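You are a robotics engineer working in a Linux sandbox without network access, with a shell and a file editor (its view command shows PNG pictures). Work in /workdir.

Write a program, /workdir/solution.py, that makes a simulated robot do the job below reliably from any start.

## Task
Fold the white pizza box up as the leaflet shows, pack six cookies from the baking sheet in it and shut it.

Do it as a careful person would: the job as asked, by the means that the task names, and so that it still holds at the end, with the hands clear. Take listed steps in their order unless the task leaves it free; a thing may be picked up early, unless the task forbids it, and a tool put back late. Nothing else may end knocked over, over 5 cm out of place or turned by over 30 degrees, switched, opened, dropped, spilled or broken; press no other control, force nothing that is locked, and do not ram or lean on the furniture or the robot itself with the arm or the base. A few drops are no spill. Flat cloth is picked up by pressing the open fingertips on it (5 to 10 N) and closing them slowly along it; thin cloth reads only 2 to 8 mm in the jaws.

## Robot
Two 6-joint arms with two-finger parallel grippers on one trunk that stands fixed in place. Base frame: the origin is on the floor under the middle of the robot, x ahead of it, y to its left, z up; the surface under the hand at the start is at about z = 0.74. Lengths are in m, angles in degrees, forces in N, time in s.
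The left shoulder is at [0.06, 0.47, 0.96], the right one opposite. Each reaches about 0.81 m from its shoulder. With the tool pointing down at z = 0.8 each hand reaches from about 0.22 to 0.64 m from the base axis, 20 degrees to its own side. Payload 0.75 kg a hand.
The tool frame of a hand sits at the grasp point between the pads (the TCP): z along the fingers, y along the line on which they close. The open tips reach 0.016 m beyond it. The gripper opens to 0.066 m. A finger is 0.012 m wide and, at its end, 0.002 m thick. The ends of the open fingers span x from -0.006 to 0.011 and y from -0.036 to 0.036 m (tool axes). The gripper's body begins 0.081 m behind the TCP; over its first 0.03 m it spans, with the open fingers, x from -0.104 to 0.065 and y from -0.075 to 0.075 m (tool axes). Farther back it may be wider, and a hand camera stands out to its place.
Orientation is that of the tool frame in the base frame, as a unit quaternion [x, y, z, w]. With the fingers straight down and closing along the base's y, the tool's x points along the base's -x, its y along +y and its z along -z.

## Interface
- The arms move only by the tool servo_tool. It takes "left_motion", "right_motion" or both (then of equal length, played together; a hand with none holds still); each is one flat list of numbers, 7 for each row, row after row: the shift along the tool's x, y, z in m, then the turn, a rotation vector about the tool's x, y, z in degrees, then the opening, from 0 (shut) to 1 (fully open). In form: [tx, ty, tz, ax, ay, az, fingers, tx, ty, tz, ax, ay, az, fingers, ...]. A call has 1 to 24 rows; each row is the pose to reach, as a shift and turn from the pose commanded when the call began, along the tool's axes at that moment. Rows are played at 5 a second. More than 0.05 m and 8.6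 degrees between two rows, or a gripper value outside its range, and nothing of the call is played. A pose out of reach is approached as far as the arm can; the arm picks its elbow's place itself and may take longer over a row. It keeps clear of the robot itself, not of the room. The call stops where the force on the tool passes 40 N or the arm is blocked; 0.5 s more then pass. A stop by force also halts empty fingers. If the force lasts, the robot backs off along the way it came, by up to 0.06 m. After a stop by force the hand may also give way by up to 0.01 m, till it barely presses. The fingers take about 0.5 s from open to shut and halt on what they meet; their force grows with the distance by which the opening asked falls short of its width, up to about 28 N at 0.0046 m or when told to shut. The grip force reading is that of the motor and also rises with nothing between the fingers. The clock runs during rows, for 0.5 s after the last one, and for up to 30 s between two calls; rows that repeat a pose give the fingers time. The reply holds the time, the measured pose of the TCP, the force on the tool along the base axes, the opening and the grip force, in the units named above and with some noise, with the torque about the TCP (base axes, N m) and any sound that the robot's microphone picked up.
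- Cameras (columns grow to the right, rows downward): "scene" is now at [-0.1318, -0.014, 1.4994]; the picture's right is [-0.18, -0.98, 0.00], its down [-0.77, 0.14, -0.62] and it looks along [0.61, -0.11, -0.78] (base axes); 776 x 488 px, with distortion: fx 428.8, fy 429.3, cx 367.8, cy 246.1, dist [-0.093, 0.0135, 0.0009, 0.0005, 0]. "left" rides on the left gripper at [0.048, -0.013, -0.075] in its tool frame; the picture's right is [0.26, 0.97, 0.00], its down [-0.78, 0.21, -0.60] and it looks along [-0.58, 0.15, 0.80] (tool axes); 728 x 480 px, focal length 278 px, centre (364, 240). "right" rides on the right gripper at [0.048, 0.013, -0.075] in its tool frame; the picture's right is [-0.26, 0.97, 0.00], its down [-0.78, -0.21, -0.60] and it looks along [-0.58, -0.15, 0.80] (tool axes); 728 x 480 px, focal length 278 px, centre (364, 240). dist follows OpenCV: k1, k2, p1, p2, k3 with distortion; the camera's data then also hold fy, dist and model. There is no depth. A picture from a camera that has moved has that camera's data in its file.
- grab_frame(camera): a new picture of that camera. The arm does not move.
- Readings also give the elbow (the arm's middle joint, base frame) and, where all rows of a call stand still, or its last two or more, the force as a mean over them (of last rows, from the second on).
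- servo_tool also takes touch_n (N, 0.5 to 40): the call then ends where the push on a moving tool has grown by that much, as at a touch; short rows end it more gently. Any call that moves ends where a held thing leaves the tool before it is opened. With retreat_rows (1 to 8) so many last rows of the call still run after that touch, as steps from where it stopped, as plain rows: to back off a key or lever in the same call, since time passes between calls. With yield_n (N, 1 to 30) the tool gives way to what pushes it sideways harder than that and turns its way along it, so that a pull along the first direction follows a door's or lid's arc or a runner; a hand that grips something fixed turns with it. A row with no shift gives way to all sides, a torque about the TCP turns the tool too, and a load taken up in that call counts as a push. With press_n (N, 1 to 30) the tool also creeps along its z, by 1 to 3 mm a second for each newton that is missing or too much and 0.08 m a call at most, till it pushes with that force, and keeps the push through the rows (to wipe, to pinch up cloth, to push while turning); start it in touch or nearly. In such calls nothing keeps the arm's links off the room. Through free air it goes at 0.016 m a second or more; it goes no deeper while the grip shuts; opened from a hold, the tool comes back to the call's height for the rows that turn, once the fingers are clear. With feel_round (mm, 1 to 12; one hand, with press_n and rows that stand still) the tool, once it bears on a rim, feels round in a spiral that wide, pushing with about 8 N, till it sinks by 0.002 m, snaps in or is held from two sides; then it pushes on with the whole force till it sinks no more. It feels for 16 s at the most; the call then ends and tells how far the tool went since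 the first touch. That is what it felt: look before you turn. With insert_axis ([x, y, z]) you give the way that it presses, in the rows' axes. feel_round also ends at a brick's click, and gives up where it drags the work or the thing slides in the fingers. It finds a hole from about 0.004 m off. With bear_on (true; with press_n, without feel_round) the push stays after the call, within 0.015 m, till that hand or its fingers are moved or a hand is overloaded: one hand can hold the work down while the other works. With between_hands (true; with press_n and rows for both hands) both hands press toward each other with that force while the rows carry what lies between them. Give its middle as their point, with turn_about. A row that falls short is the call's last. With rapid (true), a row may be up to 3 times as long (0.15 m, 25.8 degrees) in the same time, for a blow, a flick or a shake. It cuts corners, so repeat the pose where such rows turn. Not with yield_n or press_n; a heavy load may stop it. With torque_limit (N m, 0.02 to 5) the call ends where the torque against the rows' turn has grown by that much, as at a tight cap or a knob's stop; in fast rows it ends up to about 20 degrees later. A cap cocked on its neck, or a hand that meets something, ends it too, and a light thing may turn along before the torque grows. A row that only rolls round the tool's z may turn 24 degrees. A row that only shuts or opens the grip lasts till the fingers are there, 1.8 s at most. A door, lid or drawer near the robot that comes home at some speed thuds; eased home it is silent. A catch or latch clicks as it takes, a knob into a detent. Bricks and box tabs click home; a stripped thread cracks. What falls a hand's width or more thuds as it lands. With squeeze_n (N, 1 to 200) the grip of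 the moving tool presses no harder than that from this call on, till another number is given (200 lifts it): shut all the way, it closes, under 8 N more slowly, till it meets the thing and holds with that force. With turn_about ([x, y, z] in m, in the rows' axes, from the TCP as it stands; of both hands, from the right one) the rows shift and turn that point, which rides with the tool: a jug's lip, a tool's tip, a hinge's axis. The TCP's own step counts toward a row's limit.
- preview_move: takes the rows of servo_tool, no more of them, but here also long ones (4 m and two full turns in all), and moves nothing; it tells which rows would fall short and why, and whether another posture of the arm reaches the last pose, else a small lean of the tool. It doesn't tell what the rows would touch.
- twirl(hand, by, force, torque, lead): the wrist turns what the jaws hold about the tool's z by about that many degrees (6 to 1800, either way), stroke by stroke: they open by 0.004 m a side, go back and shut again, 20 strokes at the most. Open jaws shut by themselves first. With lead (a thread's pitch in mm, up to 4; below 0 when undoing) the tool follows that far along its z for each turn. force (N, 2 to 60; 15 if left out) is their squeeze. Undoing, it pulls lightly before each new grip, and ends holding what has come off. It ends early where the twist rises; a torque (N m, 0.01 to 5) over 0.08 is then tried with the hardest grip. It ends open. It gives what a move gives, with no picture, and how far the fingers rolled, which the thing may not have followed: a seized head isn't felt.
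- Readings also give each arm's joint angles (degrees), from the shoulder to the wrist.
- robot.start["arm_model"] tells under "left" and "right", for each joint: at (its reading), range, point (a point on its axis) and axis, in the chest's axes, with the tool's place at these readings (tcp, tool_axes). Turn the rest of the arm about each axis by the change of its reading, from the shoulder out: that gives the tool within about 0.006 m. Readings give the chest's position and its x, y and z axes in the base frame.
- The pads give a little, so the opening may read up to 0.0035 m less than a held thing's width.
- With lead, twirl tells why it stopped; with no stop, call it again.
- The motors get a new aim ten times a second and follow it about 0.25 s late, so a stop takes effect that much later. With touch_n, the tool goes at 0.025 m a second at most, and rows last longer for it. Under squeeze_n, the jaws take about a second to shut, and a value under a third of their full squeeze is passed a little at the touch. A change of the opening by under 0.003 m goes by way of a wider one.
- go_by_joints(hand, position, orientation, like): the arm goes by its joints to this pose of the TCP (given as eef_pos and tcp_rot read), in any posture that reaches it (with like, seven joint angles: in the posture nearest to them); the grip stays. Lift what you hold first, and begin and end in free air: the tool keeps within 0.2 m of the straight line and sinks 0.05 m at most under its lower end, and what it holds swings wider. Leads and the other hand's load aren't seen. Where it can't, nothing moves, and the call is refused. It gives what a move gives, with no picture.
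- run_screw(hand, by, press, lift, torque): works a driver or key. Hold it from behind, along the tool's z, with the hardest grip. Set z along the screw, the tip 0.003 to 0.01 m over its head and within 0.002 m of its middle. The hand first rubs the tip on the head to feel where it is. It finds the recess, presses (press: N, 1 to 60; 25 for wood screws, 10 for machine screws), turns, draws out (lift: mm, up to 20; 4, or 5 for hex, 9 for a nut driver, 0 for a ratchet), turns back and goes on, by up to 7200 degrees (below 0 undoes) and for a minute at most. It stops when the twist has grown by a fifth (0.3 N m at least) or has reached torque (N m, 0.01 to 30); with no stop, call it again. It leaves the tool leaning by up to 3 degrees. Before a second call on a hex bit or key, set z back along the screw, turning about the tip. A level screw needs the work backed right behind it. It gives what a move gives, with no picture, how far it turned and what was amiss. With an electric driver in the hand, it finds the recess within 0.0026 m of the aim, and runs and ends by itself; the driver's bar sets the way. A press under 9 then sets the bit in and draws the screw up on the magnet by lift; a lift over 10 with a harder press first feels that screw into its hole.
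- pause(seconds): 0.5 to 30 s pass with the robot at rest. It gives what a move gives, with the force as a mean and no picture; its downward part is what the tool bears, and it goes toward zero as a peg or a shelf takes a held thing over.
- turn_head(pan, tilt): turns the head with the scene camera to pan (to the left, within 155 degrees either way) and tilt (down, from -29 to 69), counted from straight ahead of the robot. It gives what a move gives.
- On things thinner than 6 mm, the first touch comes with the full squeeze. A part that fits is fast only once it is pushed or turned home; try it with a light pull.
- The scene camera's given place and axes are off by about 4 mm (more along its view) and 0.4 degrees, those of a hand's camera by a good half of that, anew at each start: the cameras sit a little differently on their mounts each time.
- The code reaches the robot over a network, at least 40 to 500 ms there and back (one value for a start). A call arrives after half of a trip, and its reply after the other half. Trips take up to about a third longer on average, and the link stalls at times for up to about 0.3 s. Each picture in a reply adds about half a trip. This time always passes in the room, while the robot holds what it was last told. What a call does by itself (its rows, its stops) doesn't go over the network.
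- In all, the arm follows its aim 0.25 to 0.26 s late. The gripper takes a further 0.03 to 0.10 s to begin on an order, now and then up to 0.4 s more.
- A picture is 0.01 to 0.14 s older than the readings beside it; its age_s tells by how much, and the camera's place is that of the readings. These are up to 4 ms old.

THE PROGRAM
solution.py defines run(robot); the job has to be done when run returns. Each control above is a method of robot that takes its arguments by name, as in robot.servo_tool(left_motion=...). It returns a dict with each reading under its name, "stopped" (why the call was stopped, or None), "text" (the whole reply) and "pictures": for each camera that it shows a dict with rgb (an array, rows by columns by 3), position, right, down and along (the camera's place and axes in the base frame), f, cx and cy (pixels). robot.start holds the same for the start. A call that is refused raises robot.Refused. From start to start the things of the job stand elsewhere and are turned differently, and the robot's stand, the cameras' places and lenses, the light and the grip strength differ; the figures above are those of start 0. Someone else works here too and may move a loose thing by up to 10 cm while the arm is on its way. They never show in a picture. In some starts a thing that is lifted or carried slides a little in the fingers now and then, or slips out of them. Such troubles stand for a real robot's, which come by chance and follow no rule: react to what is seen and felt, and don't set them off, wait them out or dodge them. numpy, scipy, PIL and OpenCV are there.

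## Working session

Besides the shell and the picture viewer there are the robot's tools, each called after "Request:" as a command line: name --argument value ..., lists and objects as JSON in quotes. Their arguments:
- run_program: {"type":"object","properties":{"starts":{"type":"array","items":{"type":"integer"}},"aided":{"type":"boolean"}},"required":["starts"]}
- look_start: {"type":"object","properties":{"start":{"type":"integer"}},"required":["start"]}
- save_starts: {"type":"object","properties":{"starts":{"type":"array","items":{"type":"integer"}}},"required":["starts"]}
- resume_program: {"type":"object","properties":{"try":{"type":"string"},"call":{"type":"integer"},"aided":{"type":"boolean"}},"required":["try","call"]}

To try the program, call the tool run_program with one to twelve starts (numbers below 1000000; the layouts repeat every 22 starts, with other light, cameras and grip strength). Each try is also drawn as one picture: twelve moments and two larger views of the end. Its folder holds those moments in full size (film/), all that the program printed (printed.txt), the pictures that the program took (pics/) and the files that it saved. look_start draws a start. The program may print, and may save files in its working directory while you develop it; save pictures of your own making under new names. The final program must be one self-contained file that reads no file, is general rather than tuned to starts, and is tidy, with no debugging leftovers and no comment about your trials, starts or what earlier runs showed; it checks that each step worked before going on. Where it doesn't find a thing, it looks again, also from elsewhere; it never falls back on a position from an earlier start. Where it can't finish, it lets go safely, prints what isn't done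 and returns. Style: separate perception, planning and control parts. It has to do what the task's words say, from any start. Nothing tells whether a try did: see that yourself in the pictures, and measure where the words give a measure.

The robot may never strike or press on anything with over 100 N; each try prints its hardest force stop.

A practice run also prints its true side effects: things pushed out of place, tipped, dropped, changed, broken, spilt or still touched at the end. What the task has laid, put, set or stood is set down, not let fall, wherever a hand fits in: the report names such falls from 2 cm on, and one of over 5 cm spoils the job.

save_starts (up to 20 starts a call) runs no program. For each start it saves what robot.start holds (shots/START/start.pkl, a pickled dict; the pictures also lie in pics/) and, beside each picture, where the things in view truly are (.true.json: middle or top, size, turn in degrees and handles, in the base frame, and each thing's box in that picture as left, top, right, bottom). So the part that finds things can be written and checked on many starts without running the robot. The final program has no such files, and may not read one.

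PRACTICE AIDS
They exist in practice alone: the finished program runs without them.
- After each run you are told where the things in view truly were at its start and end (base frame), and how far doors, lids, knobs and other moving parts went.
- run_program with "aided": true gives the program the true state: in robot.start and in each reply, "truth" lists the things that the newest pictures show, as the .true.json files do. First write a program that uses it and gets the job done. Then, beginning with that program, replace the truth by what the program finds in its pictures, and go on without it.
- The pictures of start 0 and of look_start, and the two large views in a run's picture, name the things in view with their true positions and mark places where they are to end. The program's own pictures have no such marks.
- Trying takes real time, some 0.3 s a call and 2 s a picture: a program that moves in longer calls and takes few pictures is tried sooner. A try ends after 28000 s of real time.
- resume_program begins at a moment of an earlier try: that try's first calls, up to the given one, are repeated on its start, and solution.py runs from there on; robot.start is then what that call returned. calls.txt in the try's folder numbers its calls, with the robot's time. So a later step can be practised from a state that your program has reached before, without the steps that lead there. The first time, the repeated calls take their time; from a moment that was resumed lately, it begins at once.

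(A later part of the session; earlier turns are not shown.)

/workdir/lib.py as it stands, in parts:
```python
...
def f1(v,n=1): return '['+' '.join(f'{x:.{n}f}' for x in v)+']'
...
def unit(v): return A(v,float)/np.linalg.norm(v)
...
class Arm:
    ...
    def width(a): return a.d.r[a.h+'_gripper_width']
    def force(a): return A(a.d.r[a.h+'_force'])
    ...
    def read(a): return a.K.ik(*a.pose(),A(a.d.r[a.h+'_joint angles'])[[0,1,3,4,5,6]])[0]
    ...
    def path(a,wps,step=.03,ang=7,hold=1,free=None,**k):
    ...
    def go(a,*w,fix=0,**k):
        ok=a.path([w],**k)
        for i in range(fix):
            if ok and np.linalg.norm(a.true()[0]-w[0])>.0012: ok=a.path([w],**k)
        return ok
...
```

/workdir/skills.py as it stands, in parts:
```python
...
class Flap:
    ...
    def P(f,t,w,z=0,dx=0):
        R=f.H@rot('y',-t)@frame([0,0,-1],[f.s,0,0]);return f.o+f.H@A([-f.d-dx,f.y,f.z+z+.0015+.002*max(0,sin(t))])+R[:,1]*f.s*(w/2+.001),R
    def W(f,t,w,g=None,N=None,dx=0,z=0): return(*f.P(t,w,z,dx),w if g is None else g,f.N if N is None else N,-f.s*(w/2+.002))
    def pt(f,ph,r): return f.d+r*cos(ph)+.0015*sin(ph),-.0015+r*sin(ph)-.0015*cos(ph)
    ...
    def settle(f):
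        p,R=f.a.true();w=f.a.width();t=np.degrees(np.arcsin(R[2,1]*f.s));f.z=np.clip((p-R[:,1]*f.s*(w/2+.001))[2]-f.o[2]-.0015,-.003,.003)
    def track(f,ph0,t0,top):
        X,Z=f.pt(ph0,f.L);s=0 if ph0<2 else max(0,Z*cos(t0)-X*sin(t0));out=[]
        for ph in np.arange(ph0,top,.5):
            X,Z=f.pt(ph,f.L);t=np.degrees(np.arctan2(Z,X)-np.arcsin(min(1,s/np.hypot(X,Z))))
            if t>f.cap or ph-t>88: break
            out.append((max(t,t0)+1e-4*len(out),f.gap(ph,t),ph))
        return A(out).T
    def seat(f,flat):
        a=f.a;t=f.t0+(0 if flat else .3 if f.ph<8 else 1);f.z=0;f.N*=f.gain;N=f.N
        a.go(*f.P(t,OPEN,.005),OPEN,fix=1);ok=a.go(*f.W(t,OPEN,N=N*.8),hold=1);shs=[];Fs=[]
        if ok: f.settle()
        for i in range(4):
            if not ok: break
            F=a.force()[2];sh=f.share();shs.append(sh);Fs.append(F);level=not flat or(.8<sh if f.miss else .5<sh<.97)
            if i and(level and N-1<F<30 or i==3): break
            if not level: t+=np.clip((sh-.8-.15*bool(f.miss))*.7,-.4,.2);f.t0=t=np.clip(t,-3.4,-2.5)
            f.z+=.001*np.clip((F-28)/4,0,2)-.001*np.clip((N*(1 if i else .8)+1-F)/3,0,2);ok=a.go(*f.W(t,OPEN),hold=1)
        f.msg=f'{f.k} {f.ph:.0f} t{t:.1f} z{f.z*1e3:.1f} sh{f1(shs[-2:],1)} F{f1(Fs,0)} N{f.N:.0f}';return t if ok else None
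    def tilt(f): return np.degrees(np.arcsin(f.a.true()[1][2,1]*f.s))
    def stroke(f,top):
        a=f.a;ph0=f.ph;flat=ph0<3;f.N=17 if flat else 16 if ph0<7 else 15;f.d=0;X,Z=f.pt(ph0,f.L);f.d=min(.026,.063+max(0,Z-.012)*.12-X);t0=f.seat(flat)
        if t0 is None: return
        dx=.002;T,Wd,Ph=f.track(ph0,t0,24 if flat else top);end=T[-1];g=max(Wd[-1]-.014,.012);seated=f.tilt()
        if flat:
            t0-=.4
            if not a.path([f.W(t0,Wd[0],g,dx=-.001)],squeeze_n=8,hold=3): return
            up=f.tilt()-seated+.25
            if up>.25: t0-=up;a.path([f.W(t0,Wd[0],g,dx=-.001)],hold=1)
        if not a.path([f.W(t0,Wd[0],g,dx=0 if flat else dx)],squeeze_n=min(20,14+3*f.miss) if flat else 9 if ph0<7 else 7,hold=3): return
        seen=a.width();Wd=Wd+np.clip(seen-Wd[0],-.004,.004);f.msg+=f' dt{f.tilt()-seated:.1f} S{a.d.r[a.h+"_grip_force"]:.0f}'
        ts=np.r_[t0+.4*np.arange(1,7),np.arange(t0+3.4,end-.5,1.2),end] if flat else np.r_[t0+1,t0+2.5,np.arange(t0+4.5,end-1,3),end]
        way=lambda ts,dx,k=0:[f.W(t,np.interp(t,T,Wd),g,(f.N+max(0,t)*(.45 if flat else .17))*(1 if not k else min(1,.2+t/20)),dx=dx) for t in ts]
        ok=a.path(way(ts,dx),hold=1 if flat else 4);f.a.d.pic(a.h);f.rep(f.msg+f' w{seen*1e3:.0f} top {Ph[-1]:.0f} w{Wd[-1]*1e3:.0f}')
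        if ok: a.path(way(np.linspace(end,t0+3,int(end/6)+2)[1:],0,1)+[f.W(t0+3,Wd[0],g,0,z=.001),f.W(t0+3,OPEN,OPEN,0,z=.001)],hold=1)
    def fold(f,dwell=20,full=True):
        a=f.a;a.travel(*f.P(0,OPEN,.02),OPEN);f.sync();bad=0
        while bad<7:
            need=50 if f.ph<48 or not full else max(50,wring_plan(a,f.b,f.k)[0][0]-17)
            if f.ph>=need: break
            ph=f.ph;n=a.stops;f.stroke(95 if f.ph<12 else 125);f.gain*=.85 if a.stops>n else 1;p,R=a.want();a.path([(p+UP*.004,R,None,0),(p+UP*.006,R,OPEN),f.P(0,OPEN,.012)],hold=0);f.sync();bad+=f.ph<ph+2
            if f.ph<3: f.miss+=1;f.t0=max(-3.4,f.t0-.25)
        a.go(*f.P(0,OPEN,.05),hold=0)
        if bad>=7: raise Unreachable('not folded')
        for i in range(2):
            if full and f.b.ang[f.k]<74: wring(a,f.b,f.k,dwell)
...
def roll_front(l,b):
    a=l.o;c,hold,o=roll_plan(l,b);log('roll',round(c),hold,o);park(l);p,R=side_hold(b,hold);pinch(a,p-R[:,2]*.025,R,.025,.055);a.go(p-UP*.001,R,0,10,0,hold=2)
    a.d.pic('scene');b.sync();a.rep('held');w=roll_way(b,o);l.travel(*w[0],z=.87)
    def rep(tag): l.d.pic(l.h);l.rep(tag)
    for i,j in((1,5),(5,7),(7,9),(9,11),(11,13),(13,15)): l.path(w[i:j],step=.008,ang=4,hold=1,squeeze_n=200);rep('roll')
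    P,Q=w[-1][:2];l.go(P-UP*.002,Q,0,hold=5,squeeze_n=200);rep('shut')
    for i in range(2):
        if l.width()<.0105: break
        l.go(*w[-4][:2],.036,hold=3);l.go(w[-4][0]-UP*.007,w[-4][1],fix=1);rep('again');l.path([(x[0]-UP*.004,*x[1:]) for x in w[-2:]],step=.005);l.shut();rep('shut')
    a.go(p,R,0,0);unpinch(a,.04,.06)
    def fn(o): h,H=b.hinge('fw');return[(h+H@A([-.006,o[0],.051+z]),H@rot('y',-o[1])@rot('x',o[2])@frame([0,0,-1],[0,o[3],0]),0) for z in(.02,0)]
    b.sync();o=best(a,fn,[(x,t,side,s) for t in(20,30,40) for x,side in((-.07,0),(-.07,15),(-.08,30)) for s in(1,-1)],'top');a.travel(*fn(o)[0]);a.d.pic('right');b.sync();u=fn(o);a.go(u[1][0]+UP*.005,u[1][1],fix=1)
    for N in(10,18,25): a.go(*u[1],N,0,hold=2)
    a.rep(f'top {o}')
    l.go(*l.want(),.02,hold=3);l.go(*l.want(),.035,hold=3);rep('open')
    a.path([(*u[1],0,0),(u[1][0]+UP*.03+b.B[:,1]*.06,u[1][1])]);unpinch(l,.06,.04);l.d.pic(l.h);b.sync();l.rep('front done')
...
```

Request:
run_program --starts '[4,17,12,1]' --aided true

```text
start 4: the program ran to its end; ended at 359 s after 274 calls; force stops 1, the hardest at 40 N; side effects: none; picture: runs/057_start4/film.png
truly, at the start (base frame, m): white pizza box middle [0.381, -0.119, 0.741], turned 179.0 degrees; cookie middle [0.47, 0.293, 0.753], turned -70.0 degrees; white pizza box inside top [0.381, -0.121, 0.743], turned 179.0 degrees; cookie middle [0.306, 0.292, 0.753], turned 90.0 degrees; cookie middle [0.307, 0.212, 0.753], turned 140.0 degrees; cookie middle [0.388, 0.293, 0.753], turned -170.0 degrees; cookie middle [0.471, 0.213, 0.753], turned -20.0 degrees; cookie middle [0.389, 0.213, 0.753], turned -120.0 degrees; stand pillar middle [0.466, 0.402, 0.789], turned -90.0 degrees; stand pillar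 middle [0.518, 0.402, 0.789], turned -90.0 degrees; baking sheet middle [0.389, 0.253, 0.742], turned -90.0 degrees; wafer roll middle [0.566, 0.402, 0.783], turned -90.0 degrees; pink ice cream ball middle [0.476, 0.49, 0.771], turned -20.0 degrees; wafer roll middle [0.602, 0.402, 0.783], turned -90.0 degrees; purple ice cream ball middle [0.546, 0.49, 0.771], turned 120.0 degrees; white pizza box right front ear middle [0.263, 0.011, 0.741], turned to -0.0 degrees (shut 90.0, open 0.0)
truly, at the end (base frame, m): white pizza box middle [0.337, -0.117, 0.741], turned 173.0 degrees; cookie middle [0.47, 0.293, 0.753], turned -70.0 degrees; white pizza box inside top [0.337, -0.119, 0.743], turned 173.0 degrees; cookie middle [0.306, 0.292, 0.753], turned 90.0 degrees; cookie middle [0.307, 0.212, 0.753], turned 140.0 degrees; cookie middle [0.388, 0.293, 0.753], turned -170.0 degrees; cookie middle [0.471, 0.213, 0.753], turned -20.0 degrees; cookie middle [0.389, 0.213, 0.753], turned -120.0 degrees; white pizza box left side middle [0.457, -0.132, 0.742], turned to 0.6 degrees (shut 90.0, open 0.0); white pizza box left front ear middle [0.472, -0.005, 0.742], turned to 0.1 degrees (shut 90.0, open 0.0); white pizza box left back ear middle [0.441, -0.256, 0.742], turned to 0.1 degrees (shut 90.0, open 0.0); white pizza box front wall middle [0.352, 0.008, 0.742], turned to 0.4 degrees (shut 90.0, open 0.0); white pizza box back wall middle [0.322, -0.242, 0.742], turned to 0.2 degrees (shut 90.0, open 0.0); white pizza box wall top middle [0.355, 0.035, 0.742], turned to -0.1 degrees (shut 90.0, open 0.0); box leaflet middle [0.66, -0.076, 0.873], turned -92.0 degrees; white pizza box inner wall middle [0.358, 0.062, 0.742], turned to -0.0 degrees (shut 90.0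, open 0.0)
truly, parts that move: white pizza box right front ear turns from 90 (shut) to 0 (open) degrees: -0 at the start, -0 to -0 on the way, -0 at the end; white pizza box right side turns from 90 (shut) to 0 (open) degrees: 0 at the start, 0 to 0 on the way, 0 at the end; white pizza box front wall turns from 90 (shut) to 0 (open) degrees: -0 at the start, -0 to 0.4 on the way, 0.4 at the end; white pizza box wall top turns from 90 (shut) to 0 (open) degrees: -0 at the start, -0.1 to -0 on the way, -0.1 at the end; white pizza box inner wall turns from 90 (shut) to 0 (open) degrees: 0 at the start, 0 to 0 on the way, -0 at the end; white pizza box left front ear turns from 90 (shut) to 0 (open) degrees: -0 at the start, -0 to 0.1 on the way, 0.1 at the end; white pizza box left side turns from 90 (shut) to 0 (open) degrees: 0 at the start, 0 to 14.2 on the way, 0.6 at the end; white pizza box back wall turns from 90 (shut) to 0 (open) degrees: -0 at the start, -0.2 to 0.3 on the way, 0.2 at the end

start 17: the program ran to its end; ended at 342 s after 276 calls; force stops 2, the hardest at 42 N; side effects: none; picture: runs/057_start17/film.png
truly, at the start (base frame, m): white pizza box middle [0.361, -0.142, 0.741], turned 168.0 degrees; cookie middle [0.332, 0.128, 0.753], turned 124.0 degrees; white pizza box inside top [0.361, -0.144, 0.743], turned 168.0 degrees; cookie middle [0.392, 0.225, 0.753], turned 74.0 degrees; cookie middle [0.313, 0.205, 0.753], turned 174.0 degrees; cookie middle [0.491, 0.167, 0.753], turned -76.0 degrees; cookie middle [0.472, 0.245, 0.753], turned -26.0 degrees; cookie middle [0.411, 0.147, 0.753], turned 24.0 degrees; stand pillar middle [0.466, 0.352, 0.789], turned -90.0 degrees; stand pillar middle [0.518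, 0.352, 0.789], turned -90.0 degrees; baking sheet middle [0.402, 0.186, 0.742], turned 104.0 degrees; pink ice cream ball middle [0.476, 0.44, 0.771], turned -20.0 degrees; wafer roll middle [0.566, 0.352, 0.783], turned -90.0 degrees; purple ice cream ball middle [0.546, 0.44, 0.771], turned 120.0 degrees; wafer roll middle [0.602, 0.352, 0.783], turned -90.0 degrees; white pizza box right front ear middle [0.269, 0.007, 0.741], turned to -0.0 degrees (shut 90.0, open 0.0)
truly, at the end (base frame, m): white pizza box middle [0.319, -0.132, 0.741], turned 166.0 degrees; cookie middle [0.331, 0.128, 0.753], turned 124.0 degrees; white pizza box inside top [0.319, -0.134, 0.743], turned 166.0 degrees; cookie middle [0.392, 0.225, 0.753], turned 74.0 degrees; cookie middle [0.313, 0.206, 0.753], turned 174.0 degrees; cookie middle [0.491, 0.167, 0.753], turned -76.0 degrees; cookie middle [0.472, 0.245, 0.753], turned -26.0 degrees; cookie middle [0.411, 0.148, 0.753], turned 24.0 degrees; white pizza box left side middle [0.436, -0.161, 0.742], turned to 1.1 degrees (shut 90.0, open 0.0); white pizza box left front ear middle [0.467, -0.037, 0.742], turned to 0.2 degrees (shut 90.0, open 0.0); white pizza box left back ear middle [0.406, -0.283, 0.742], turned to 0.2 degrees (shut 90.0, open 0.0); white pizza box front wall middle [0.349, -0.01, 0.742], turned to 0.1 degrees (shut 90.0, open 0.0); white pizza box back wall middle [0.289, -0.254, 0.742], turned to 0.1 degrees (shut 90.0, open 0.0); white pizza box wall top middle [0.356, 0.017, 0.742], turned to -0.0 degrees (shut 90.0, open 0.0); box leaflet middle [0.646, -0.145, 0.873], turned -90.0 degrees; white pizza box inner wall middle [0.362, 0.043, 0.742], turned to -0.0 degrees (shut 90.0, open 0.0)
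truly, parts that move: white pizza box right front ear turns from 90 (shut) to 0 (open) degrees: -0 at the start, -0 to -0 on the way, -0 at the end; white pizza box right side turns from 90 (shut) to 0 (open) degrees: 0 at the start, 0 to 0 on the way, 0 at the end; white pizza box front wall turns from 90 (shut) to 0 (open) degrees: -0 at the start, -0 to 0.1 on the way, 0.1 at the end; white pizza box wall top turns from 90 (shut) to 0 (open) degrees: -0 at the start, -0 to -0 on the way, -0 at the end; white pizza box inner wall turns from 90 (shut) to 0 (open) degrees: 0 at the start, 0 to 0 on the way, -0 at the end; white pizza box left side turns from 90 (shut) to 0 (open) degrees: 0 at the start, 0 to 13.7 on the way, 1.1 at the end; white pizza box left front ear turns from 90 (shut) to 0 (open) degrees: -0 at the start, -0 to 0.2 on the way, 0.2 at the end; white pizza box back wall turns from 90 (shut) to 0 (open) degrees: -0 at the start, -0.1 to 0.1 on the way, 0.1 at the end

start 12: the program ran to its end; ended at 232 s after 146 calls; force stops 2, the hardest at 40 N; side effects: none; picture: runs/057_start12/film.png
truly, at the start (base frame, m): white pizza box middle [0.399, -0.096, 0.741], turned -178.0 degrees; cookie middle [0.349, 0.362, 0.753], turned 68.0 degrees; white pizza box inside top [0.399, -0.097, 0.743], turned -178.0 degrees; cookie middle [0.375, 0.284, 0.753], turned 168.0 degrees; cookie middle [0.425, 0.387, 0.753], turned 18.0 degrees; cookie middle [0.401, 0.207, 0.753], turned -92.0 degrees; cookie middle [0.451, 0.31, 0.753], turned 118.0 degrees; cookie middle [0.477, 0.232, 0.753], turned -142.0 degrees; white pizza box right front ear middle [0.274, 0.028, 0.741], turned to -0.0 degrees (shut 90.0, open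 0.0); white pizza box front wall middle [0.395, 0.03, 0.741], turned to -0.0 degrees (shut 90.0, open 0.0); white pizza box wall top middle [0.394, 0.057, 0.741], turned to -0.0 degrees (shut 90.0, open 0.0); white pizza box right side middle [0.278, -0.099, 0.741], turned to 0.0 degrees (shut 90.0, open 0.0); white pizza box inner wall middle [0.393, 0.084, 0.741], turned to 0.0 degrees (shut 90.0, open 0.0); white pizza box left front ear middle [0.515, 0.035, 0.741], turned to -0.0 degrees (shut 90.0, open 0.0); white pizza box right back ear middle [0.282, -0.225, 0.741], turned to 0.0 degrees (shut 90.0, open 0.0); white pizza box left side middle [0.519, -0.092, 0.741], turned to 0.0 degrees (shut 90.0, open 0.0)
truly, at the end (base frame, m): white pizza box middle [0.417, -0.087, 0.742], turned 180.0 degrees; cookie middle [0.349, 0.362, 0.753], turned 68.0 degrees; white pizza box inside top [0.417, -0.088, 0.743], turned 180.0 degrees; cookie middle [0.375, 0.284, 0.753], turned 168.0 degrees; cookie middle [0.425, 0.387, 0.753], turned 18.0 degrees; cookie middle [0.401, 0.207, 0.753], turned -92.0 degrees; cookie middle [0.451, 0.31, 0.753], turned 118.0 degrees; cookie middle [0.477, 0.232, 0.753], turned -142.0 degrees; white pizza box left side middle [0.538, -0.087, 0.742], turned to 0.1 degrees (shut 90.0, open 0.0); white pizza box left back ear middle [0.537, -0.212, 0.742], turned to 0.0 degrees (shut 90.0, open 0.0); white pizza box left front ear middle [0.538, 0.04, 0.742], turned to 0.0 degrees (shut 90.0, open 0.0); white pizza box back wall middle [0.417, -0.212, 0.742], turned to -0.1 degrees (shut 90.0, open 0.0); white pizza box front wall middle [0.418, 0.039, 0.742], turned to 0.0 degrees (shut 90.0, open 0.0); white pizza box wall top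 middle [0.418, 0.067, 0.742], turned to -0.0 degrees (shut 90.0, open 0.0); box leaflet middle [0.752, -0.079, 0.873], turned -90.0 degrees; white pizza box inner wall middle [0.418, 0.093, 0.742], turned to -0.0 degrees (shut 90.0, open 0.0)
truly, parts that move: white pizza box right front ear turns from 90 (shut) to 0 (open) degrees: -0 at the start, -0 to -0 on the way, -0 at the end; white pizza box front wall turns from 90 (shut) to 0 (open) degrees: -0 at the start, -0 to -0 on the way, 0 at the end; white pizza box wall top turns from 90 (shut) to 0 (open) degrees: -0 at the start, -0 to -0 on the way, -0 at the end; white pizza box right side turns from 90 (shut) to 0 (open) degrees: 0 at the start, 0 to 0 on the way, 0 at the end; white pizza box inner wall turns from 90 (shut) to 0 (open) degrees: 0 at the start, 0 to 0 on the way, -0 at the end; white pizza box left front ear turns from 90 (shut) to 0 (open) degrees: -0 at the start, -0 to -0 on the way, 0 at the end; white pizza box right back ear turns from 90 (shut) to 0 (open) degrees: 0 at the start, 0 to 0.1 on the way, 0.1 at the end; white pizza box left side turns from 90 (shut) to 0 (open) degrees: 0 at the start, 0 to 0.1 on the way, 0.1 at the end

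start 1: the program ran to its end; ended at 359 s after 268 calls; force stops 0; side effects: none; picture: runs/057_start1/film.png
truly, at the start (base frame, m): white pizza box middle [0.322, -0.074, 0.741], turned 158.0 degrees; cookie middle [0.317, 0.225, 0.753], turned 114.0 degrees; white pizza box inside top [0.322, -0.076, 0.743], turned 158.0 degrees; cookie middle [0.481, 0.237, 0.753], turned -86.0 degrees; cookie middle [0.393, 0.311, 0.753], turned 64.0 degrees; cookie middle [0.475, 0.317, 0.753], turned -36.0 degrees; cookie middle [0.399, 0.231, 0.753], turned 14.0 degrees; cookie middle [0.311, 0.305, 0.753], turned 164.0 degrees; white pizza box front wall middle [0.369, 0.043, 0.741], turned to -0.0 degrees (shut 90.0, open 0.0); white pizza box wall top middle [0.379, 0.068, 0.741], turned to -0.0 degrees (shut 90.0, open 0.0); white pizza box left side middle [0.434, -0.119, 0.741], turned to 0.0 degrees (shut 90.0, open 0.0); white pizza box inner wall middle [0.389, 0.093, 0.741], turned to 0.0 degrees (shut 90.0, open 0.0); white pizza box left front ear middle [0.481, -0.001, 0.741], turned to -0.0 degrees (shut 90.0, open 0.0); white pizza box right side middle [0.21, -0.029, 0.741], turned to 0.0 degrees (shut 90.0, open 0.0); white pizza box right front ear middle [0.258, 0.089, 0.741], turned to -0.0 degrees (shut 90.0, open 0.0); stand pillar middle [0.466, 0.402, 0.789], turned -90.0 degrees
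truly, at the end (base frame, m): white pizza box middle [0.3, -0.064, 0.741], turned 159.0 degrees; cookie middle [0.317, 0.225, 0.753], turned 114.0 degrees; white pizza box inside top [0.3, -0.065, 0.743], turned 159.0 degrees; cookie middle [0.481, 0.237, 0.753], turned -86.0 degrees; cookie middle [0.393, 0.311, 0.753], turned 64.0 degrees; cookie middle [0.475, 0.317, 0.753], turned -36.0 degrees; cookie middle [0.399, 0.231, 0.753], turned 14.0 degrees; cookie middle [0.311, 0.305, 0.753], turned 164.0 degrees; white pizza box left side middle [0.413, -0.107, 0.742], turned to 0.9 degrees (shut 90.0, open 0.0); white pizza box left front ear middle [0.458, 0.012, 0.742], turned to 0.2 degrees (shut 90.0, open 0.0); white pizza box left back ear middle [0.368, -0.224, 0.742], turned to 0.2 degrees (shut 90.0, open 0.0); white pizza box front wall middle [0.345, 0.054, 0.742], turned to 0.3 degrees (shut 90.0, open 0.0); white pizza box back wall middle [0.255, -0.181, 0.742], turned to 0.1 degrees (shut 90.0, open 0.0); white pizza box wall top middle [0.355, 0.079, 0.742], turned to -0.0 degrees (shut 90.0, open 0.0); white pizza box inner wall middle [0.364, 0.104, 0.742], turned to -0.0 degrees (shut 90.0, open 0.0); box leaflet middle [0.652, -0.099, 0.873], turned -88.0 degrees
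truly, parts that move: white pizza box front wall turns from 90 (shut) to 0 (open) degrees: -0 at the start, -0 to 0.3 on the way, 0.3 at the end; white pizza box wall top turns from 90 (shut) to 0 (open) degrees: -0 at the start, -0 to -0 on the way, -0 at the end; white pizza box left side turns from 90 (shut) to 0 (open) degrees: 0 at the start, 0 to 13.8 on the way, 0.9 at the end; white pizza box inner wall turns from 90 (shut) to 0 (open) degrees: 0 at the start, 0 to 0 on the way, -0 at the end; white pizza box left front ear turns from 90 (shut) to 0 (open) degrees: -0 at the start, -0 to 0.3 on the way, 0.2 at the end; white pizza box right side turns from 90 (shut) to 0 (open) degrees: 0 at the start, 0 to 0.1 on the way, 0.1 at the end; white pizza box right front ear turns from 90 (shut) to 0 (open) degrees: -0 at the start, -0 to -0 on the way, -0 at the end; white pizza box back wall turns from 90 (shut) to 0 (open) degrees: -0 at the start, -0.1 to 0.2 on the way, 0.1 at the end
```

```bash
cd /workdir; ./lg 057 | cut -c1-150
```

```text
== /workdir/runs/057_start1
llw dx3 t-2.9 ti-2.7/-2.5 sh0.9/-0.1 F21 w62/57/57 S12 Fx6/8 tilt-0.0 -> 12.5
llw dx3 t-2.5 ti-2.7/-2.6 sh0.6/-0.0 F24 w59/59/58 S12 Fx2/3 tilt0.2 -> 13.3
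llw dx3 t-2.1 ti-2.3/-1.9 sh0.0/-0.1 F20 w59/58/58 S13 Fx2/2 tilt-0.0 -> 12.8
llw dx3 t-1.7 ti-2.0/-2.1 sh-0.1/-0.0 F26 w59/58/40 S13 Fx1/-7 tilt-0.4 -> 0.8
llw dx0 t-2.9 ti-2.8/-2.7 sh0.9/0.1 F24 w58/58/57 S13 Fx1/3 tilt0.1 -> 13.1
llw dx0 t-2.5 ti-2.5/-2.4 sh0.5/0.1 F22 w59/59/58 S13 Fx-0/1 tilt0.1 -> 13.3
llw dx0 t-2.1 ti-2.5/-2.5 sh0.1/0.2 F24 w60/60/59 S13 Fx-2/1 tilt-0.5 -> 12.3
llw dx0 t-1.7 ti-2.3/-2.3 sh0.1/-0.0 F25 w60/60/60 S13 Fx-0/-2 tilt-0.7 -> 11.8
llw dx6 t-2.9 ti-2.6/-2.2 sh0.8/-0.0 F21 w64/57/57 S12 Fx7/8 tilt0.4 -> 13.1
llw dx6 t-2.5 ti-2.6/-2.3 sh0.3/-0.1 F24 w59/59/58 S13 Fx5/7 tilt0.3 -> 13.8
llw dx6 t-2.1 ti-2.5/-2.0 sh0.4/-0.0 F25 w60/60/59 S12 Fx4/5 tilt0.0 -> 13.3
llw dx6 t-1.7 ti-1.9/-1.2 sh-0.1/0.1 F24 w59/59/38 S13 Fx5/-2 tilt-0.1 -> 0.4
138 end r F [-1 0 -3] w 66.2 0 box[325 -75] 156
ls dx3 t-2.9 ti-2.6/-2.8 sh0.9/0.0 F22 w62/58/57 S13 Fx4/4 tilt0.0 -> 12.3
ls dx3 t-2.5 ti-2.5/-2.6 sh0.2/-0.0 F23 w60/60/59 S12 Fx2/2 tilt0.2 -> 13.8
ls dx3 t-2.1 ti-2.1/-2.2 sh0.0/-0.0 F22 w59/59/59 S13 Fx2/1 tilt0.1 -> 13.2
ls dx3 t-1.7 ti-1.9/-1.8 sh-0.0/-0.0 F21 w59/59/39 S13 Fx1/-4 tilt-0.2 -> 0.1
ls dx0 t-2.9 ti-2.7/-2.8 sh0.9/0.3 F22 w62/57/57 S14 Fx1/2 tilt-0.3 -> 12.0
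ls dx0 t-2.5 ti-2.3/-2.5 sh-0.0/0.1 F24 w59/59/58 S13 Fx-1/-0 tilt0.1 -> 13.3
ls dx0 t-2.1 ti-2.4/-2.3 sh-0.0/0.1 F23 w59/59/58 S13 Fx-3/0 tilt-0.4 -> 12.9
ls dx0 t-1.7 ti-1.8/-1.9 sh0.0/0.1 F23 w60/60/59 S12 Fx-3/-1 tilt-0.3 -> 12.4
ls dx6 t-2.9 ti-2.5/-2.6 sh0.6/-0.1 F22 w62/59/58 S12 Fx4/5 tilt0.2 -> 13.4
ls dx6 t-2.5 ti-2.6/-2.6 sh0.6/-0.1 F23 w59/59/58 S13 Fx4/4 tilt-0.0 -> 13.7
ls dx6 t-2.1 ti-2.0/-2.0 sh0.0/-0.1 F25 w58/58/57 S12 Fx4/3 tilt0.4 -> 13.3
ls dx6 t-1.7 ti-1.7/-1.5 sh-0.0/0.0 F23 w60/60/59 S12 Fx3/3 tilt0.2 -> 12.7
268 end r F [0 -0 -4] w 65.6 0 box[300 -64] 159
== /workdir/runs/057_start12
STRAIN llw 12 (0.04, -1)
llw dx3 t-2.9 ti-2.6/-2.3 sh0.3/0.0 F20 w62/61/41 S15 Fx9/-2 tilt-0.6 -> 0.3
llw dx3 t-2.5 ti-2.7/-2.3 sh0.5/-0.1 F21 w61/62/39 S12 Fx8/-4 tilt-1.2 -> 0.3
llw dx3 t-2.1 ti-2.0/-1.4 sh-0.1/-0.2 F24 w63/63/42 S12 Fx8/-8 tilt-0.8 -> 1.0
llw dx3 t-1.7 ti-2.0/-1.3 sh-0.1/-0.2 F22 w63/63/40 S12 Fx7/-8 tilt-1.0 -> 0.3
llw dx0 t-2.9 ti-2.5/-2.3 sh0.1/0.1 F22 w61/61/40 S12 Fx2/-4 tilt-0.7 -> 0.6
llw dx0 t-2.5 ti-2.7/-2.2 sh0.7/0.2 F19 w63/63/41 S12 Fx1/-8 tilt-1.1 -> 0.7
STOP row 12 right the force on the tool passed i
llw dx0 t-2.1 ti-2.1/-2.0 sh-0.1/0.0 F21 w62/62/54 S12 Fx2/-0 tilt-0.9 -> 0.6
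STOP row 11 right the force on the tool passed i
llw dx0 t-1.7 ti-1.6/-1.4 sh-0.0/-0.1 F22 w62/62/51 S12 Fx2/0 tilt-0.6 -> 1.0
llw dx6 t-2.9 ti-2.7/-1.7 sh0.6/-0.2 F23 w60/60/59 S15 Fx12/13 tilt1.1 -> 15.1
llw dx6 t-2.5 ti-2.8/-1.4 sh0.8/-0.2 F22 w62/62/62 S14 Fx11/10 tilt0.9 -> 17.0
llw dx6 t-2.1 ti-2.0/-1.0 sh-0.1/-0.1 F23 w62/62/62 S14 Fx9/9 tilt1.1 -> 18.3
llw dx6 t-1.7 ti-1.9/-0.6 sh-0.1/0.1 F19 w64/63/63 S14 Fx5/7 tilt0.2 -> 18.2
144 end r F [3 1 -2] w 65.7 0 box[417 -87] 180 llw=6
skip ls
== /workdir/runs/057_start17
llw dx3 t-2.9 ti-3.2/-2.0 sh1.1/-0.1 F22 w57/57/56 S12 Fx8/9 tilt0.9 -> 12.8
llw dx3 t-2.5 ti-2.7/-1.6 sh1.1/-0.2 F20 w60/60/39 S13 Fx8/-2 tilt-0.4 -> 0.3
llw dx3 t-2.1 ti-2.3/-1.7 sh0.7/-0.1 F21 w63/63/44 S12 Fx7/-5 tilt-0.9 -> 0.5
llw dx3 t-1.7 ti-2.1/-1.4 sh0.1/-0.1 F22 w64/64/44 S13 Fx3/-7 tilt-1.1 -> 0.7
llw dx0 t-2.9 ti-2.9/-2.4 sh1.1/0.1 F16 w60/60/59 S13 Fx8/9 tilt0.2 -> 13.0
llw dx0 t-2.5 ti-2.7/-2.4 sh1.1/0.1 F20 w61/60/60 S13 Fx5/7 tilt0.1 -> 13.3
llw dx0 t-2.1 ti-2.4/-2.2 sh0.7/-0.2 F18 w64/64/63 S12 Fx4/2 tilt-0.3 -> 13.1
STOP row 11 right the force on the tool passed i
llw dx0 t-1.7 ti-1.2/-1.5 sh0.0/-0.1 F28 w61/61/48 S13 Fx1/1 tilt-0.3 -> 1.4
llw dx6 t-2.9 ti-2.4/-1.8 sh1.0/-0.1 F26 w60/60/60 S12 Fx10/9 tilt0.4 -> 14.2
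llw dx6 t-2.5 ti-2.4/-1.6 sh0.7/-0.1 F23 w63/63/62 S12 Fx8/8 tilt0.7 -> 14.6
llw dx6 t-2.1 ti-2.4/-1.6 sh0.7/-0.2 F21 w63/63/62 S12 Fx9/8 tilt0.3 -> 13.8
llw dx6 t-1.7 ti-1.6/-1.1 sh-0.0/-0.1 F23 w62/62/44 S13 Fx5/-4 tilt0.1 -> 0.3
144 end r F [0 -1 -4] w 65.8 0 box[358 -138] 164
ls dx3 t-2.9 ti-2.4/-2.3 sh0.5/0.1 F25 w62/61/60 S12 Fx3/5 tilt0.1 -> 12.4
ls dx3 t-2.5 ti-2.2/-2.1 sh0.3/-0.1 F23 w62/61/40 S12 Fx3/-6 tilt-0.2 -> 0.1
STOP row 13 right the force on the tool passed i
ls dx3 t-2.1 ti-2.1/-1.8 sh-0.0/-0.1 F22 w63/63/42 S13 Fx3/-1 tilt-0.4 -> 0.1
ls dx3 t-1.7 ti-1.6/-1.2 sh0.0/-0.1 F22 w61/61/60 S13 Fx3/5 tilt0.1 -> 9.7
ls dx0 t-2.9 ti-2.4/-2.5 sh0.4/0.2 F23 w64/60/60 S13 Fx-1/2 tilt-0.1 -> 13.4
ls dx0 t-2.5 ti-2.6/-2.5 sh1.0/0.4 F25 w63/62/62 S12 Fx-2/0 tilt-0.4 -> 12.8
ls dx0 t-2.1 ti-2.1/-2.3 sh0.1/-0.1 F22 w62/63/62 S12 Fx1/0 tilt-0.6 -> 12.3
ls dx0 t-1.7 ti-1.9/-1.9 sh-0.0/-0.1 F20 w62/62/62 S13 Fx1/1 tilt-0.2 -> 12.9
ls dx6 t-2.9 ti-2.7/-2.1 sh1.1/-0.1 F21 w59/59/58 S12 Fx8/7 tilt0.5 -> 13.5
ls dx6 t-2.5 ti-2.4/-2.2 sh1.0/-0.1 F23 w62/62/61 S12 Fx6/6 tilt0.3 -> 13.7
ls dx6 t-2.1 ti-1.9/-1.6 sh0.1/-0.1 F20 w61/62/61 S13 Fx5/4 tilt0.4 -> 13.5
ls dx6 t-1.7 ti-1.6/-0.9 sh-0.0/-0.1 F20 w63/63/62 S13 Fx7/7 tilt0.3 -> 13.1
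276 end r F [1 1 -3] w 65.8 0 box[319 -132] 166
== /workdir/runs/057_start4
llw dx3 t-2.9 ti-3.4/-2.5 sh0.9/-0.1 F21 w55/55/55 S12 Fx9/9 tilt-0.1 -> 11.7
llw dx3 t-2.5 ti-2.7/-2.3 sh1.1/-0.1 F22 w58/59/58 S14 Fx6/7 tilt0.4 -> 13.9
llw dx3 t-2.1 ti-2.6/-1.9 sh0.7/-0.1 F26 w60/60/59 S13 Fx4/6 tilt0.0 -> 13.4
llw dx3 t-1.7 ti-2.3/-1.9 sh0.5/-0.2 F22 w62/62/61 S14 Fx4/3 tilt-0.2 -> 13.1
llw dx0 t-2.9 ti-3.1/-2.7 sh0.9/0.1 F24 w60/56/56 S12 Fx3/5 tilt0.3 -> 13.1
llw dx0 t-2.5 ti-2.5/-2.2 sh0.4/-0.1 F21 w60/60/59 S14 Fx3/3 tilt0.0 -> 13.3
llw dx0 t-2.1 ti-2.1/-2.5 sh-0.1/0.0 F27 w62/60/60 S14 Fx-0/2 tilt-0.2 -> 13.1
llw dx0 t-1.7 ti-2.0/-1.5 sh-0.1/-0.1 F22 w60/60/41 S14 Fx1/-7 tilt-0.9 -> 1.0
STOP row 1 right the force on the tool passed i
llw dx6 t-2.9 ti-2.8/-2.1 sh1.0/-0.2 F21 w60/57/57 S14 Fx10/8 tilt0.5 -> 13.6
llw dx6 t-2.5 ti-2.7/-1.8 sh1.0/-0.2 F25 w59/59/59 S13 Fx9/9 tilt0.3 -> 13.5
llw dx6 t-2.1 ti-2.2/-1.7 sh-0.1/-0.1 F24 w60/60/59 S13 Fx6/8 tilt0.7 -> 14.3
llw dx6 t-1.7 ti-1.8/-1.0 sh0.1/-0.1 F23 w62/61/61 S14 Fx6/7 tilt0.4 -> 12.9
142 end r F [0 -0 -3] w 66.0 0 box[369 -115] 173
ls dx3 t-2.9 ti-2.6/-2.2 sh0.5/-0.1 F22 w61/60/60 S13 Fx6/5 tilt0.6 -> 13.3
ls dx3 t-2.5 ti-2.4/-2.3 sh0.4/-0.1 F22 w61/61/60 S14 Fx5/6 tilt0.1 -> 13.9
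ls dx3 t-2.1 ti-2.4/-1.9 sh0.1/-0.2 F18 w62/61/61 S14 Fx7/5 tilt-0.1 -> 13.4
ls dx3 t-1.7 ti-2.0/-1.6 sh0.1/-0.1 F20 w63/63/62 S13 Fx4/3 tilt-0.4 -> 13.2
ls dx0 t-2.9 ti-2.6/-2.5 sh1.0/0.2 F21 w61/60/60 S13 Fx-0/4 tilt0.2 -> 13.6
ls dx0 t-2.5 ti-2.5/-2.4 sh0.2/0.1 F20 w62/62/61 S13 Fx-1/2 tilt0.1 -> 13.9
ls dx0 t-2.1 ti-2.5/-2.5 sh0.5/0.1 F24 w63/63/63 S14 Fx-3/-0 tilt-0.7 -> 13.1
ls dx0 t-1.7 ti-1.7/-1.7 sh0.1/0.0 F22 w62/61/61 S14 Fx-1/1 tilt-0.5 -> 12.2
ls dx6 t-2.9 ti-2.9/-2.1 sh1.1/-0.1 F20 w60/60/59 S13 Fx9/6 tilt0.3 -> 13.9
ls dx6 t-2.5 ti-2.3/-1.7 sh0.1/-0.2 F22 w62/61/60 S13 Fx6/6 tilt0.2 -> 14.2
ls dx6 t-2.1 ti-2.1/-1.6 sh-0.0/-0.2 F21 w60/60/60 S14 Fx8/6 tilt0.9 -> 14.2
ls dx6 t-1.7 ti-1.8/-1.0 sh-0.1/-0.2 F24 w61/61/60 S13 Fx7/4 tilt0.7 -> 13.6
274 end r F [1 0 -2] w 65.7 0 box[337 -117] 173
```

```bash
cd /workdir
python3 - <<'E'
s=open('skills.py').read()
a=s.index("    def seat(f,flat):");b=s.index("    def tilt(f):")
s=s[:a]+'''    def seat(f,flat):
        a=f.a;t=-2.6+(0 if flat else .2 if f.ph<8 else .9);f.z=0;f.N*=f.gain;N=f.N
        a.go(*f.P(t,OPEN,.005),OPEN,fix=1);ok=a.go(*f.W(t,OPEN,N=N*.77),hold=1);Fs=[]
        if ok: f.settle()
        for i in range(3):
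            F=a.force()[2];Fs.append(F)
            if not ok or i and(N-1<F<30 or i==2): break
            f.z+=.001*np.clip((F-28)/4,0,2)-.001*np.clip((N*(1 if i else .8)+1-F)/3,0,2);ok=a.go(*f.W(t,OPEN),hold=1)
        f.msg=f'{f.k} {f.ph:.0f} F{f1(Fs,0)} N{f.N:.0f}';return t if ok else None
'''+s[b:]
a=s.index("        dx=.002;T,Wd");b=s.index("        seen=a.width()")
s=s[:a]+'''        far=f.H[:,0]@unit([*(f.o-a.K.pt[0])[:2],0]);dx=.004+.002*far+.0015*min(f.miss,3) if flat else .002+.002*max(0,far)*(ph0<8);T,Wd,Ph=f.track(ph0,t0,24 if flat else top);end=T[-1];g=max(Wd[-1]-(.021 if flat else .014),.012);seated=f.tilt()
        if flat and not a.path([f.W(t0,Wd[0],g)],squeeze_n=8,hold=3): return
        if not a.path([f.W(t0,Wd[0],g,dx=dx)],squeeze_n=14 if flat else 9 if ph0<7 else 7,hold=2 if flat else 3): return
'''+s[b:]
s=s.replace("f.miss+=1;f.t0=max(-3.4,f.t0-.25)","f.miss+=1")
s=s.replace("for t in(20,30,40) for x,side in((-.07,0),(-.07,15),(-.08,30))","for t in(20,30) for x,side in((-.07,0),(-.07,15),(-.08,25),(-.08,35))")
open('skills.py','w').write(s)
E
ls runs/056_start10/*.png | sed 's/.*\///' | tr '\n' ' '; ls runs | tail -22 | tr '\n' ' '; cat mon.py; du -sh runs; df -h /workdir | tail -1
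```

```text
film.png p001r.png p003r.png p005r.png p007r.png p009r.png p014s.png p016l.png p018l.png p020l.png p026r.png p034r.png p037r.png p044r.png p047r.png p054r.png p057r.png p064r.png p067r.png p074r.png p078r.png p084r.png p086r.png p094r.png p097r.png p103r.png p106r.png p112r.png p115r.png p122r.png p125r.png p132r.png p136r.png p143r.png p145s.png p154r.png p158r.png p165r.png p169r.png p178r.png p182r.png p189r.png p193r.png p200r.png p202s.png p208l.png p211l.png p214l.png p216l.png p220l.png p222s.png p228s.png p231l.png p233l.png p235l.png p237l.png p239l.png p241l.png p243l.png p248r.png p256l.png p259l.png p262s.png p269r.png p271r.png p279r.png p282r.png p289r.png p292r.png p299r.png p302r.png p309r.png p313r.png p321r.png p323r.png p332r.png p335r.png p342r.png p345r.png p351r.png p354r.png p362r.png p364r.png p373r.png p382r.png p391r.png p394r.png p401r.png p404r.png p411r.png p414r.png p421r.png p425r.png p433r.png p440r.png p442s.png p444l.png p450l.png p456l.png p459r.png p465r.png p471r.png p473r.png p479r.png p485r.png p488l.png p494l.png p500l.png p503r.png p510r.png p516r.png p519l.png p525l.png p531l.png p533l.png p539l.png p545l.png p547l.png p553l.png p559l.png p562s.png p564l.png p573s.png p576s.png p580s.png p583s.png p585s.png p589s.png p593r.png p595s.png p597s.png p599s.png p601s.png p603s.png p605s.png p607s.png p608l.png p611s.png p614s.png p617s.png 052_start19 052_start6 053_start0 053_start19 053_start6 054_start0 054_start10 054_start6 055_start0 055_start10 055_start14 055_start21 055_start7 056_start0 056_start10 056_start14 056_start21 056_start7 057_start1 057_start12 057_start17 057_start4 import sys,cv2,numpy as np,glob
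run=sorted(glob.glob('/workdir/runs/*'+(sys.argv[1] if sys.argv[1]!='-' else '')+'*'))[-1]
cols=int(sys.argv[2]);sc=float(sys.argv[3]);ims=[]
for n in sys.argv[4:]:
    for f in sorted(glob.glob(f'{run}/{n}.png')):
        im=cv2.resize(cv2.imread(f),(int(728*sc),int(480*sc)),interpolation=cv2.INTER_AREA)
        cv2.putText(im,f.split('/')[-1][:-4],(4,16),0,0.55,(0,255,255),2);ims.append(im)
ims+=[ims[0]*0]*(-len(ims)%cols)
cv2.imwrite('/workdir/v/a.png',np.vstack([np.hstack(ims[i:i+cols]) for i in range(0,len(ims),cols)]))
3.0G	runs
/dev/vda        252G  4.5G   77G   6% /
```

```bash
cd /workdir; ./lg 056_start10 | cut -c1-170 | tail -62
```

```text
332 lf 0 t-2.5 z0.8 sh[1.0 1.0] F[25 28 31 27] N17 dt-0.4 S11 w53 top 24 w56 r F [7 -5 27] w 51.7 13 box[365 -115] 178 lf=23 llw=96 lbe=85 rbe=87
342 lf 7 t-2.2 z-0.6 sh[0.1 0.0] F[15 20] N16 dt-0.0 S9 w60 top 73 w49 r F [5 -0 20] w 47.2 5 box[364 -106] 179 lf=74 llw=96 lbe=85 rbe=87
351 lf 28 t-1.5 z-0.4 sh[0.0 -0.0] F[17 23] N15 dt-0.0 S4 w53 top 107 w30 r F [3 -3 15] w 19.6 0 box[365 -97] 179 lf=123 llw=96 lbe=85 rbe=87 ls=90
362 carried r F [0 1 -3] w 59.7 0 box[426 -112] 179 ls=90 lfe=90 lbe=85 wt=92 iw=87 fw=89 rfe=90
STOP row 1 right the force on the tool passed i
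STOP row 4 right the force on the tool passed i
391 rlw 1 t-3.0 z0.6 sh[1.1 1.0] F[21 18] N12 dt0.0 S19 w54 top 24 w56 r F [8 1 14] w 50.1 11 box[428 -112] 179 rlw=22 lf=65 rbe=87 llw=96 lbe=85 rs=90
401 rlw 7 t-2.7 z0.1 sh[1.1 1.1] F[22 27] N11 dt0.4 S6 w61 top 77 w48 r F [4 1 22] w 46.8 6 box[432 -111] 180 rlw=74 lf=65 rbe=87 llw=96 lbe=85 rs=90
411 rlw 28 t-2.0 z-0.1 sh[0.1 -0.0] F[18 24] N11 dt0.5 S8 w58 top 111 w30 r F [2 -0 14] w 16.8 2 box[438 -109] -179 rlw=125 lf=65 rbe=87 llw=95 lbe=85 rs=90
421 wring rlw 66 [66 136] (-0.055, -1) r F [-5 -1 2] w 1.8 33 box[439 -112] -180 t1 rlw=134 rbe=87 llw=95 lf=65 lbe=85 rs=90
425 rest r F [2 1 -2] w 39.9 0 box[445 -111] 180 rlw=80 rbe=87 lf=64 lbe=85 llw=95 rs=90
428 crease rlw (0, 180) r F [-0 -1 15] w 0.0 26 box[444 -111] 180 rlw=80 lf=64 rbe=87 llw=95 lbe=85 rs=90
429 mid r F [-1 -1 12] w 0.0 26 box[444 -111] 180 rlw=114 lf=64 rbe=87 llw=95 lbe=85 rs=90
430 top r F [-0 -1 6] w 0.0 26 box[441 -113] 179 rlw=163 lf=64 llw=95 rbe=87 lbe=85 rs=90
433 rest r F [0 0 -3] w 0.0 26 box[443 -110] -180 rlw=95 lf=64 rbe=87 llw=95 lbe=85 rs=90
440 carried r F [1 -1 -4] w 60.0 0 box[363 -114] 179 rs=90 rfe=90 rbe=87 wt=92 iw=87 fw=89 ls=89
#cookies
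448 cookie (0, 0, 0) (5, 45, 0) 0 1 l F [3 -2 3] w 48.8 9 box[363 -114] 179 fw=89 iw=87 wt=92 rfe=90 ls=89 rlw=95 lf=64
453 set l F [0 0 -1] w 48.7 8 box[363 -114] 179 rs=90 rfe=90 iw=87 wt=92 fw=89 rbe=87 ls=89
placed ['[-2 1 0]']
463 cookie (0, -20, 0) (0, -20, 0) 0 0 r F [2 5 -0] w 49.1 8 box[363 -115] 180 rfe=90 rs=90 iw=87 fw=89 wt=92 rbe=87 ls=89
468 set r F [2 1 0] w 49.1 9 box[363 -115] 180 ls=89 lbe=85 iw=87 wt=92 fw=89 rbe=87 rs=90
placed ['[0 -2 0]']
477 cookie (10, 0, 0) (0, -20, 0) 0 0 r F [2 3 0] w 48.5 9 box[363 -115] 180 fw=89 iw=87 wt=92 rfe=90 rs=90 ls=89 rbe=87
482 set r F [-1 -2 1] w 48.5 9 box[363 -115] 180 rs=90 rbe=87 rfe=90 iw=87 wt=92 fw=89 lbe=85
placed ['[0 -3 0]']
492 cookie (10, 0, 0) (5, 45, 0) 0 1 l F [-4 5 3] w 49.0 9 box[363 -115] 180 fw=89 iw=87 wt=92 ls=89 rlw=95 lf=64
497 set l F [-4 9 2] w 49.0 9 box[363 -115] 180 rs=90 rfe=90 iw=87 wt=92 fw=89 rbe=87 ls=89
placed ['[-3 2 0]']
508 cookie (0, -20, 0) (0, -20, 0) 0 0 r F [0 -0 10] w 40.7 0 box[363 -116] 180 rfe=90 rs=90 iw=87 fw=89 wt=92 rbe=87 ls=89
513 set r F [-3 -3 0] w 40.7 0 box[363 -117] 180 lbe=85 rbe=87 ls=89 rs=90 iw=87 wt=92 fw=89
placed []
523 cookie (5, 0, 0) (20, 0, 0) 0 0 l F [1 0 -0] w 48.4 8 box[363 -117] 180 rlw=95 fw=89 wt=92
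528 set l F [-2 6 2] w 48.4 9 box[363 -117] 180 iw=87 wt=92 fw=89 rs=90 ls=89 rbe=87 lbe=85
placed ['[-2 6 0]']
537 cookie (5, 0, 0) (20, 20, 0) 0 3 l F [-2 2 2] w 49.3 5 box[363 -117] 180 fw=89 wt=92 iw=87 rlw=95 lf=64
542 set l F [7 -11 -3] w 49.3 6 box[363 -117] 180 ls=89 iw=87 wt=92 fw=89 lbe=85 rs=90 rbe=87
placed ['[-5 5 0]']
551 cookie (0, 0, 0) (5, 45, 0) 0 1 l F [-2 1 1] w 48.8 9 box[363 -117] 180 fw=89 wt=92 iw=87 rlw=95 lf=64
556 set l F [1 2 21] w 48.9 9 box[363 -117] 180 rs=90 rfe=90 iw=87 wt=92 fw=89 rbe=87 ls=89
placed ['[-2 1 20]']
#lid
566 anchor l F [-5 6 12] w 0.1 7 box[360 -114] 180 wt=92 fw=90 iw=87 rs=90 llw=95 ls=89
573 lid lifted (45, 1) r F [-1 -7 -1] w 2.5 9 box[360 -115] 179 wt=92 rlw=89 fw=90 iw=87 l=6 lf=64 rbe=89 rs=90
576 lid rest r F [2 0 -2] w 30.6 0 box[359 -116] 179 wt=92 fw=90 iw=87 rlw=90 rs=90 ls=90 rbe=89
STRAIN sweep 140 (15, 90)
STOP row 17 right the force on the tool passed i
580 sweep (15, 90) 47 r F [-1 -1 1] w 0.0 0 box[360 -118] 179 wt=92 fw=89 iw=88 lf=51 llw=95 l=-4 rs=90
583 sweep (15, 90) 93 r F [-4 -2 -0] w 0.0 0 box[360 -118] 179 wt=92 fw=89 iw=88 rs=90 ls=89 lbe=89 bw=3
585 sweep (15, 90) 138 r F [-3 -3 0] w 0.0 0 box[360 -118] 179 wt=92 fw=89 iw=88 ls=89 lbe=89 rs=90 bw=3
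589 took (15, 0, 45, -1) l F [3 -6 0] w 50.2 0 box[360 -118] 179 wt=92 ls=89 lbe=89 iw=88 fw=89 rs=90 bw=3 rbe=89
593 stop r F [-1 -1 2] w 59.9 0 box[360 -118] 179 bw=3 rbe=94 lbe=89 wt=92 rs=90 l=-4 iw=88 fw=89
595 tuck 4 l F [-0 0 1] w 50.2 0 box[360 -118] 179 bw=3 rbe=94 wt=92 lbe=89 iw=88 fw=89 rs=90 l=-4
597 tuck 6 l F [-3 6 1] w 50.2 0 box[360 -118] 179 bw=3 rbe=94 wt=92 iw=88 fw=89 lbe=89 rs=90 l=-4
599 tuck 7 l F [-1 -0 2] w 50.2 0 box[360 -118] 179 bw=3 rbe=94 wt=92 iw=88 fw=89 lbe=89 rs=90 l=-4
601 tuck 8 l F [-0 -1 2] w 50.2 0 box[360 -118] 179 bw=3 rbe=95 wt=92 iw=88 fw=89 lbe=89 rs=90 l=-4
603 tuck 9 l F [4 -8 -2] w 50.2 0 box[360 -118] 179 bw=3 rbe=95 wt=92 iw=88 fw=89 lbe=89 rs=90 l=-4
605 tuck 11 l F [-3 3 0] w 50.2 0 box[360 -118] 179 bw=3 rbe=95 wt=92 iw=88 fw=89 lbe=89 rs=90 l=-4
607 tuck 12 l F [-2 3 2] w 50.2 0 box[360 -118] 179 wt=92 bw=3 rbe=95 iw=88 fw=89 lbe=89 rs=90 l=-4
611 let go l F [-0 -1 -4] w 50.2 0 box[360 -118] 179 bw=3 rbe=95 lbe=89 wt=92 rfe=90 iw=88 fw=89 rs=90
614 free l F [1 -1 -2] w 50.2 0 box[360 -118] 179 wt=92 rbe=95 rfe=90 bw=3 iw=88 fw=89 lbe=89 l=-4
617 end r F [3 0 0] w 59.9 0 box[360 -118] 179 rlw=90 lf=51 l=-4 llw=95 rbe=95 bw=3 lbe=89 rs=90
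```

```bash
cd /workdir; python3 mon.py 056_start10 2 1 p145s p262s p442s p576s; cp v/a.png v/b.png; python3 mon.py 056_start10 2 1 p158r p222s p259l p433r
```

```text
(no output)
```

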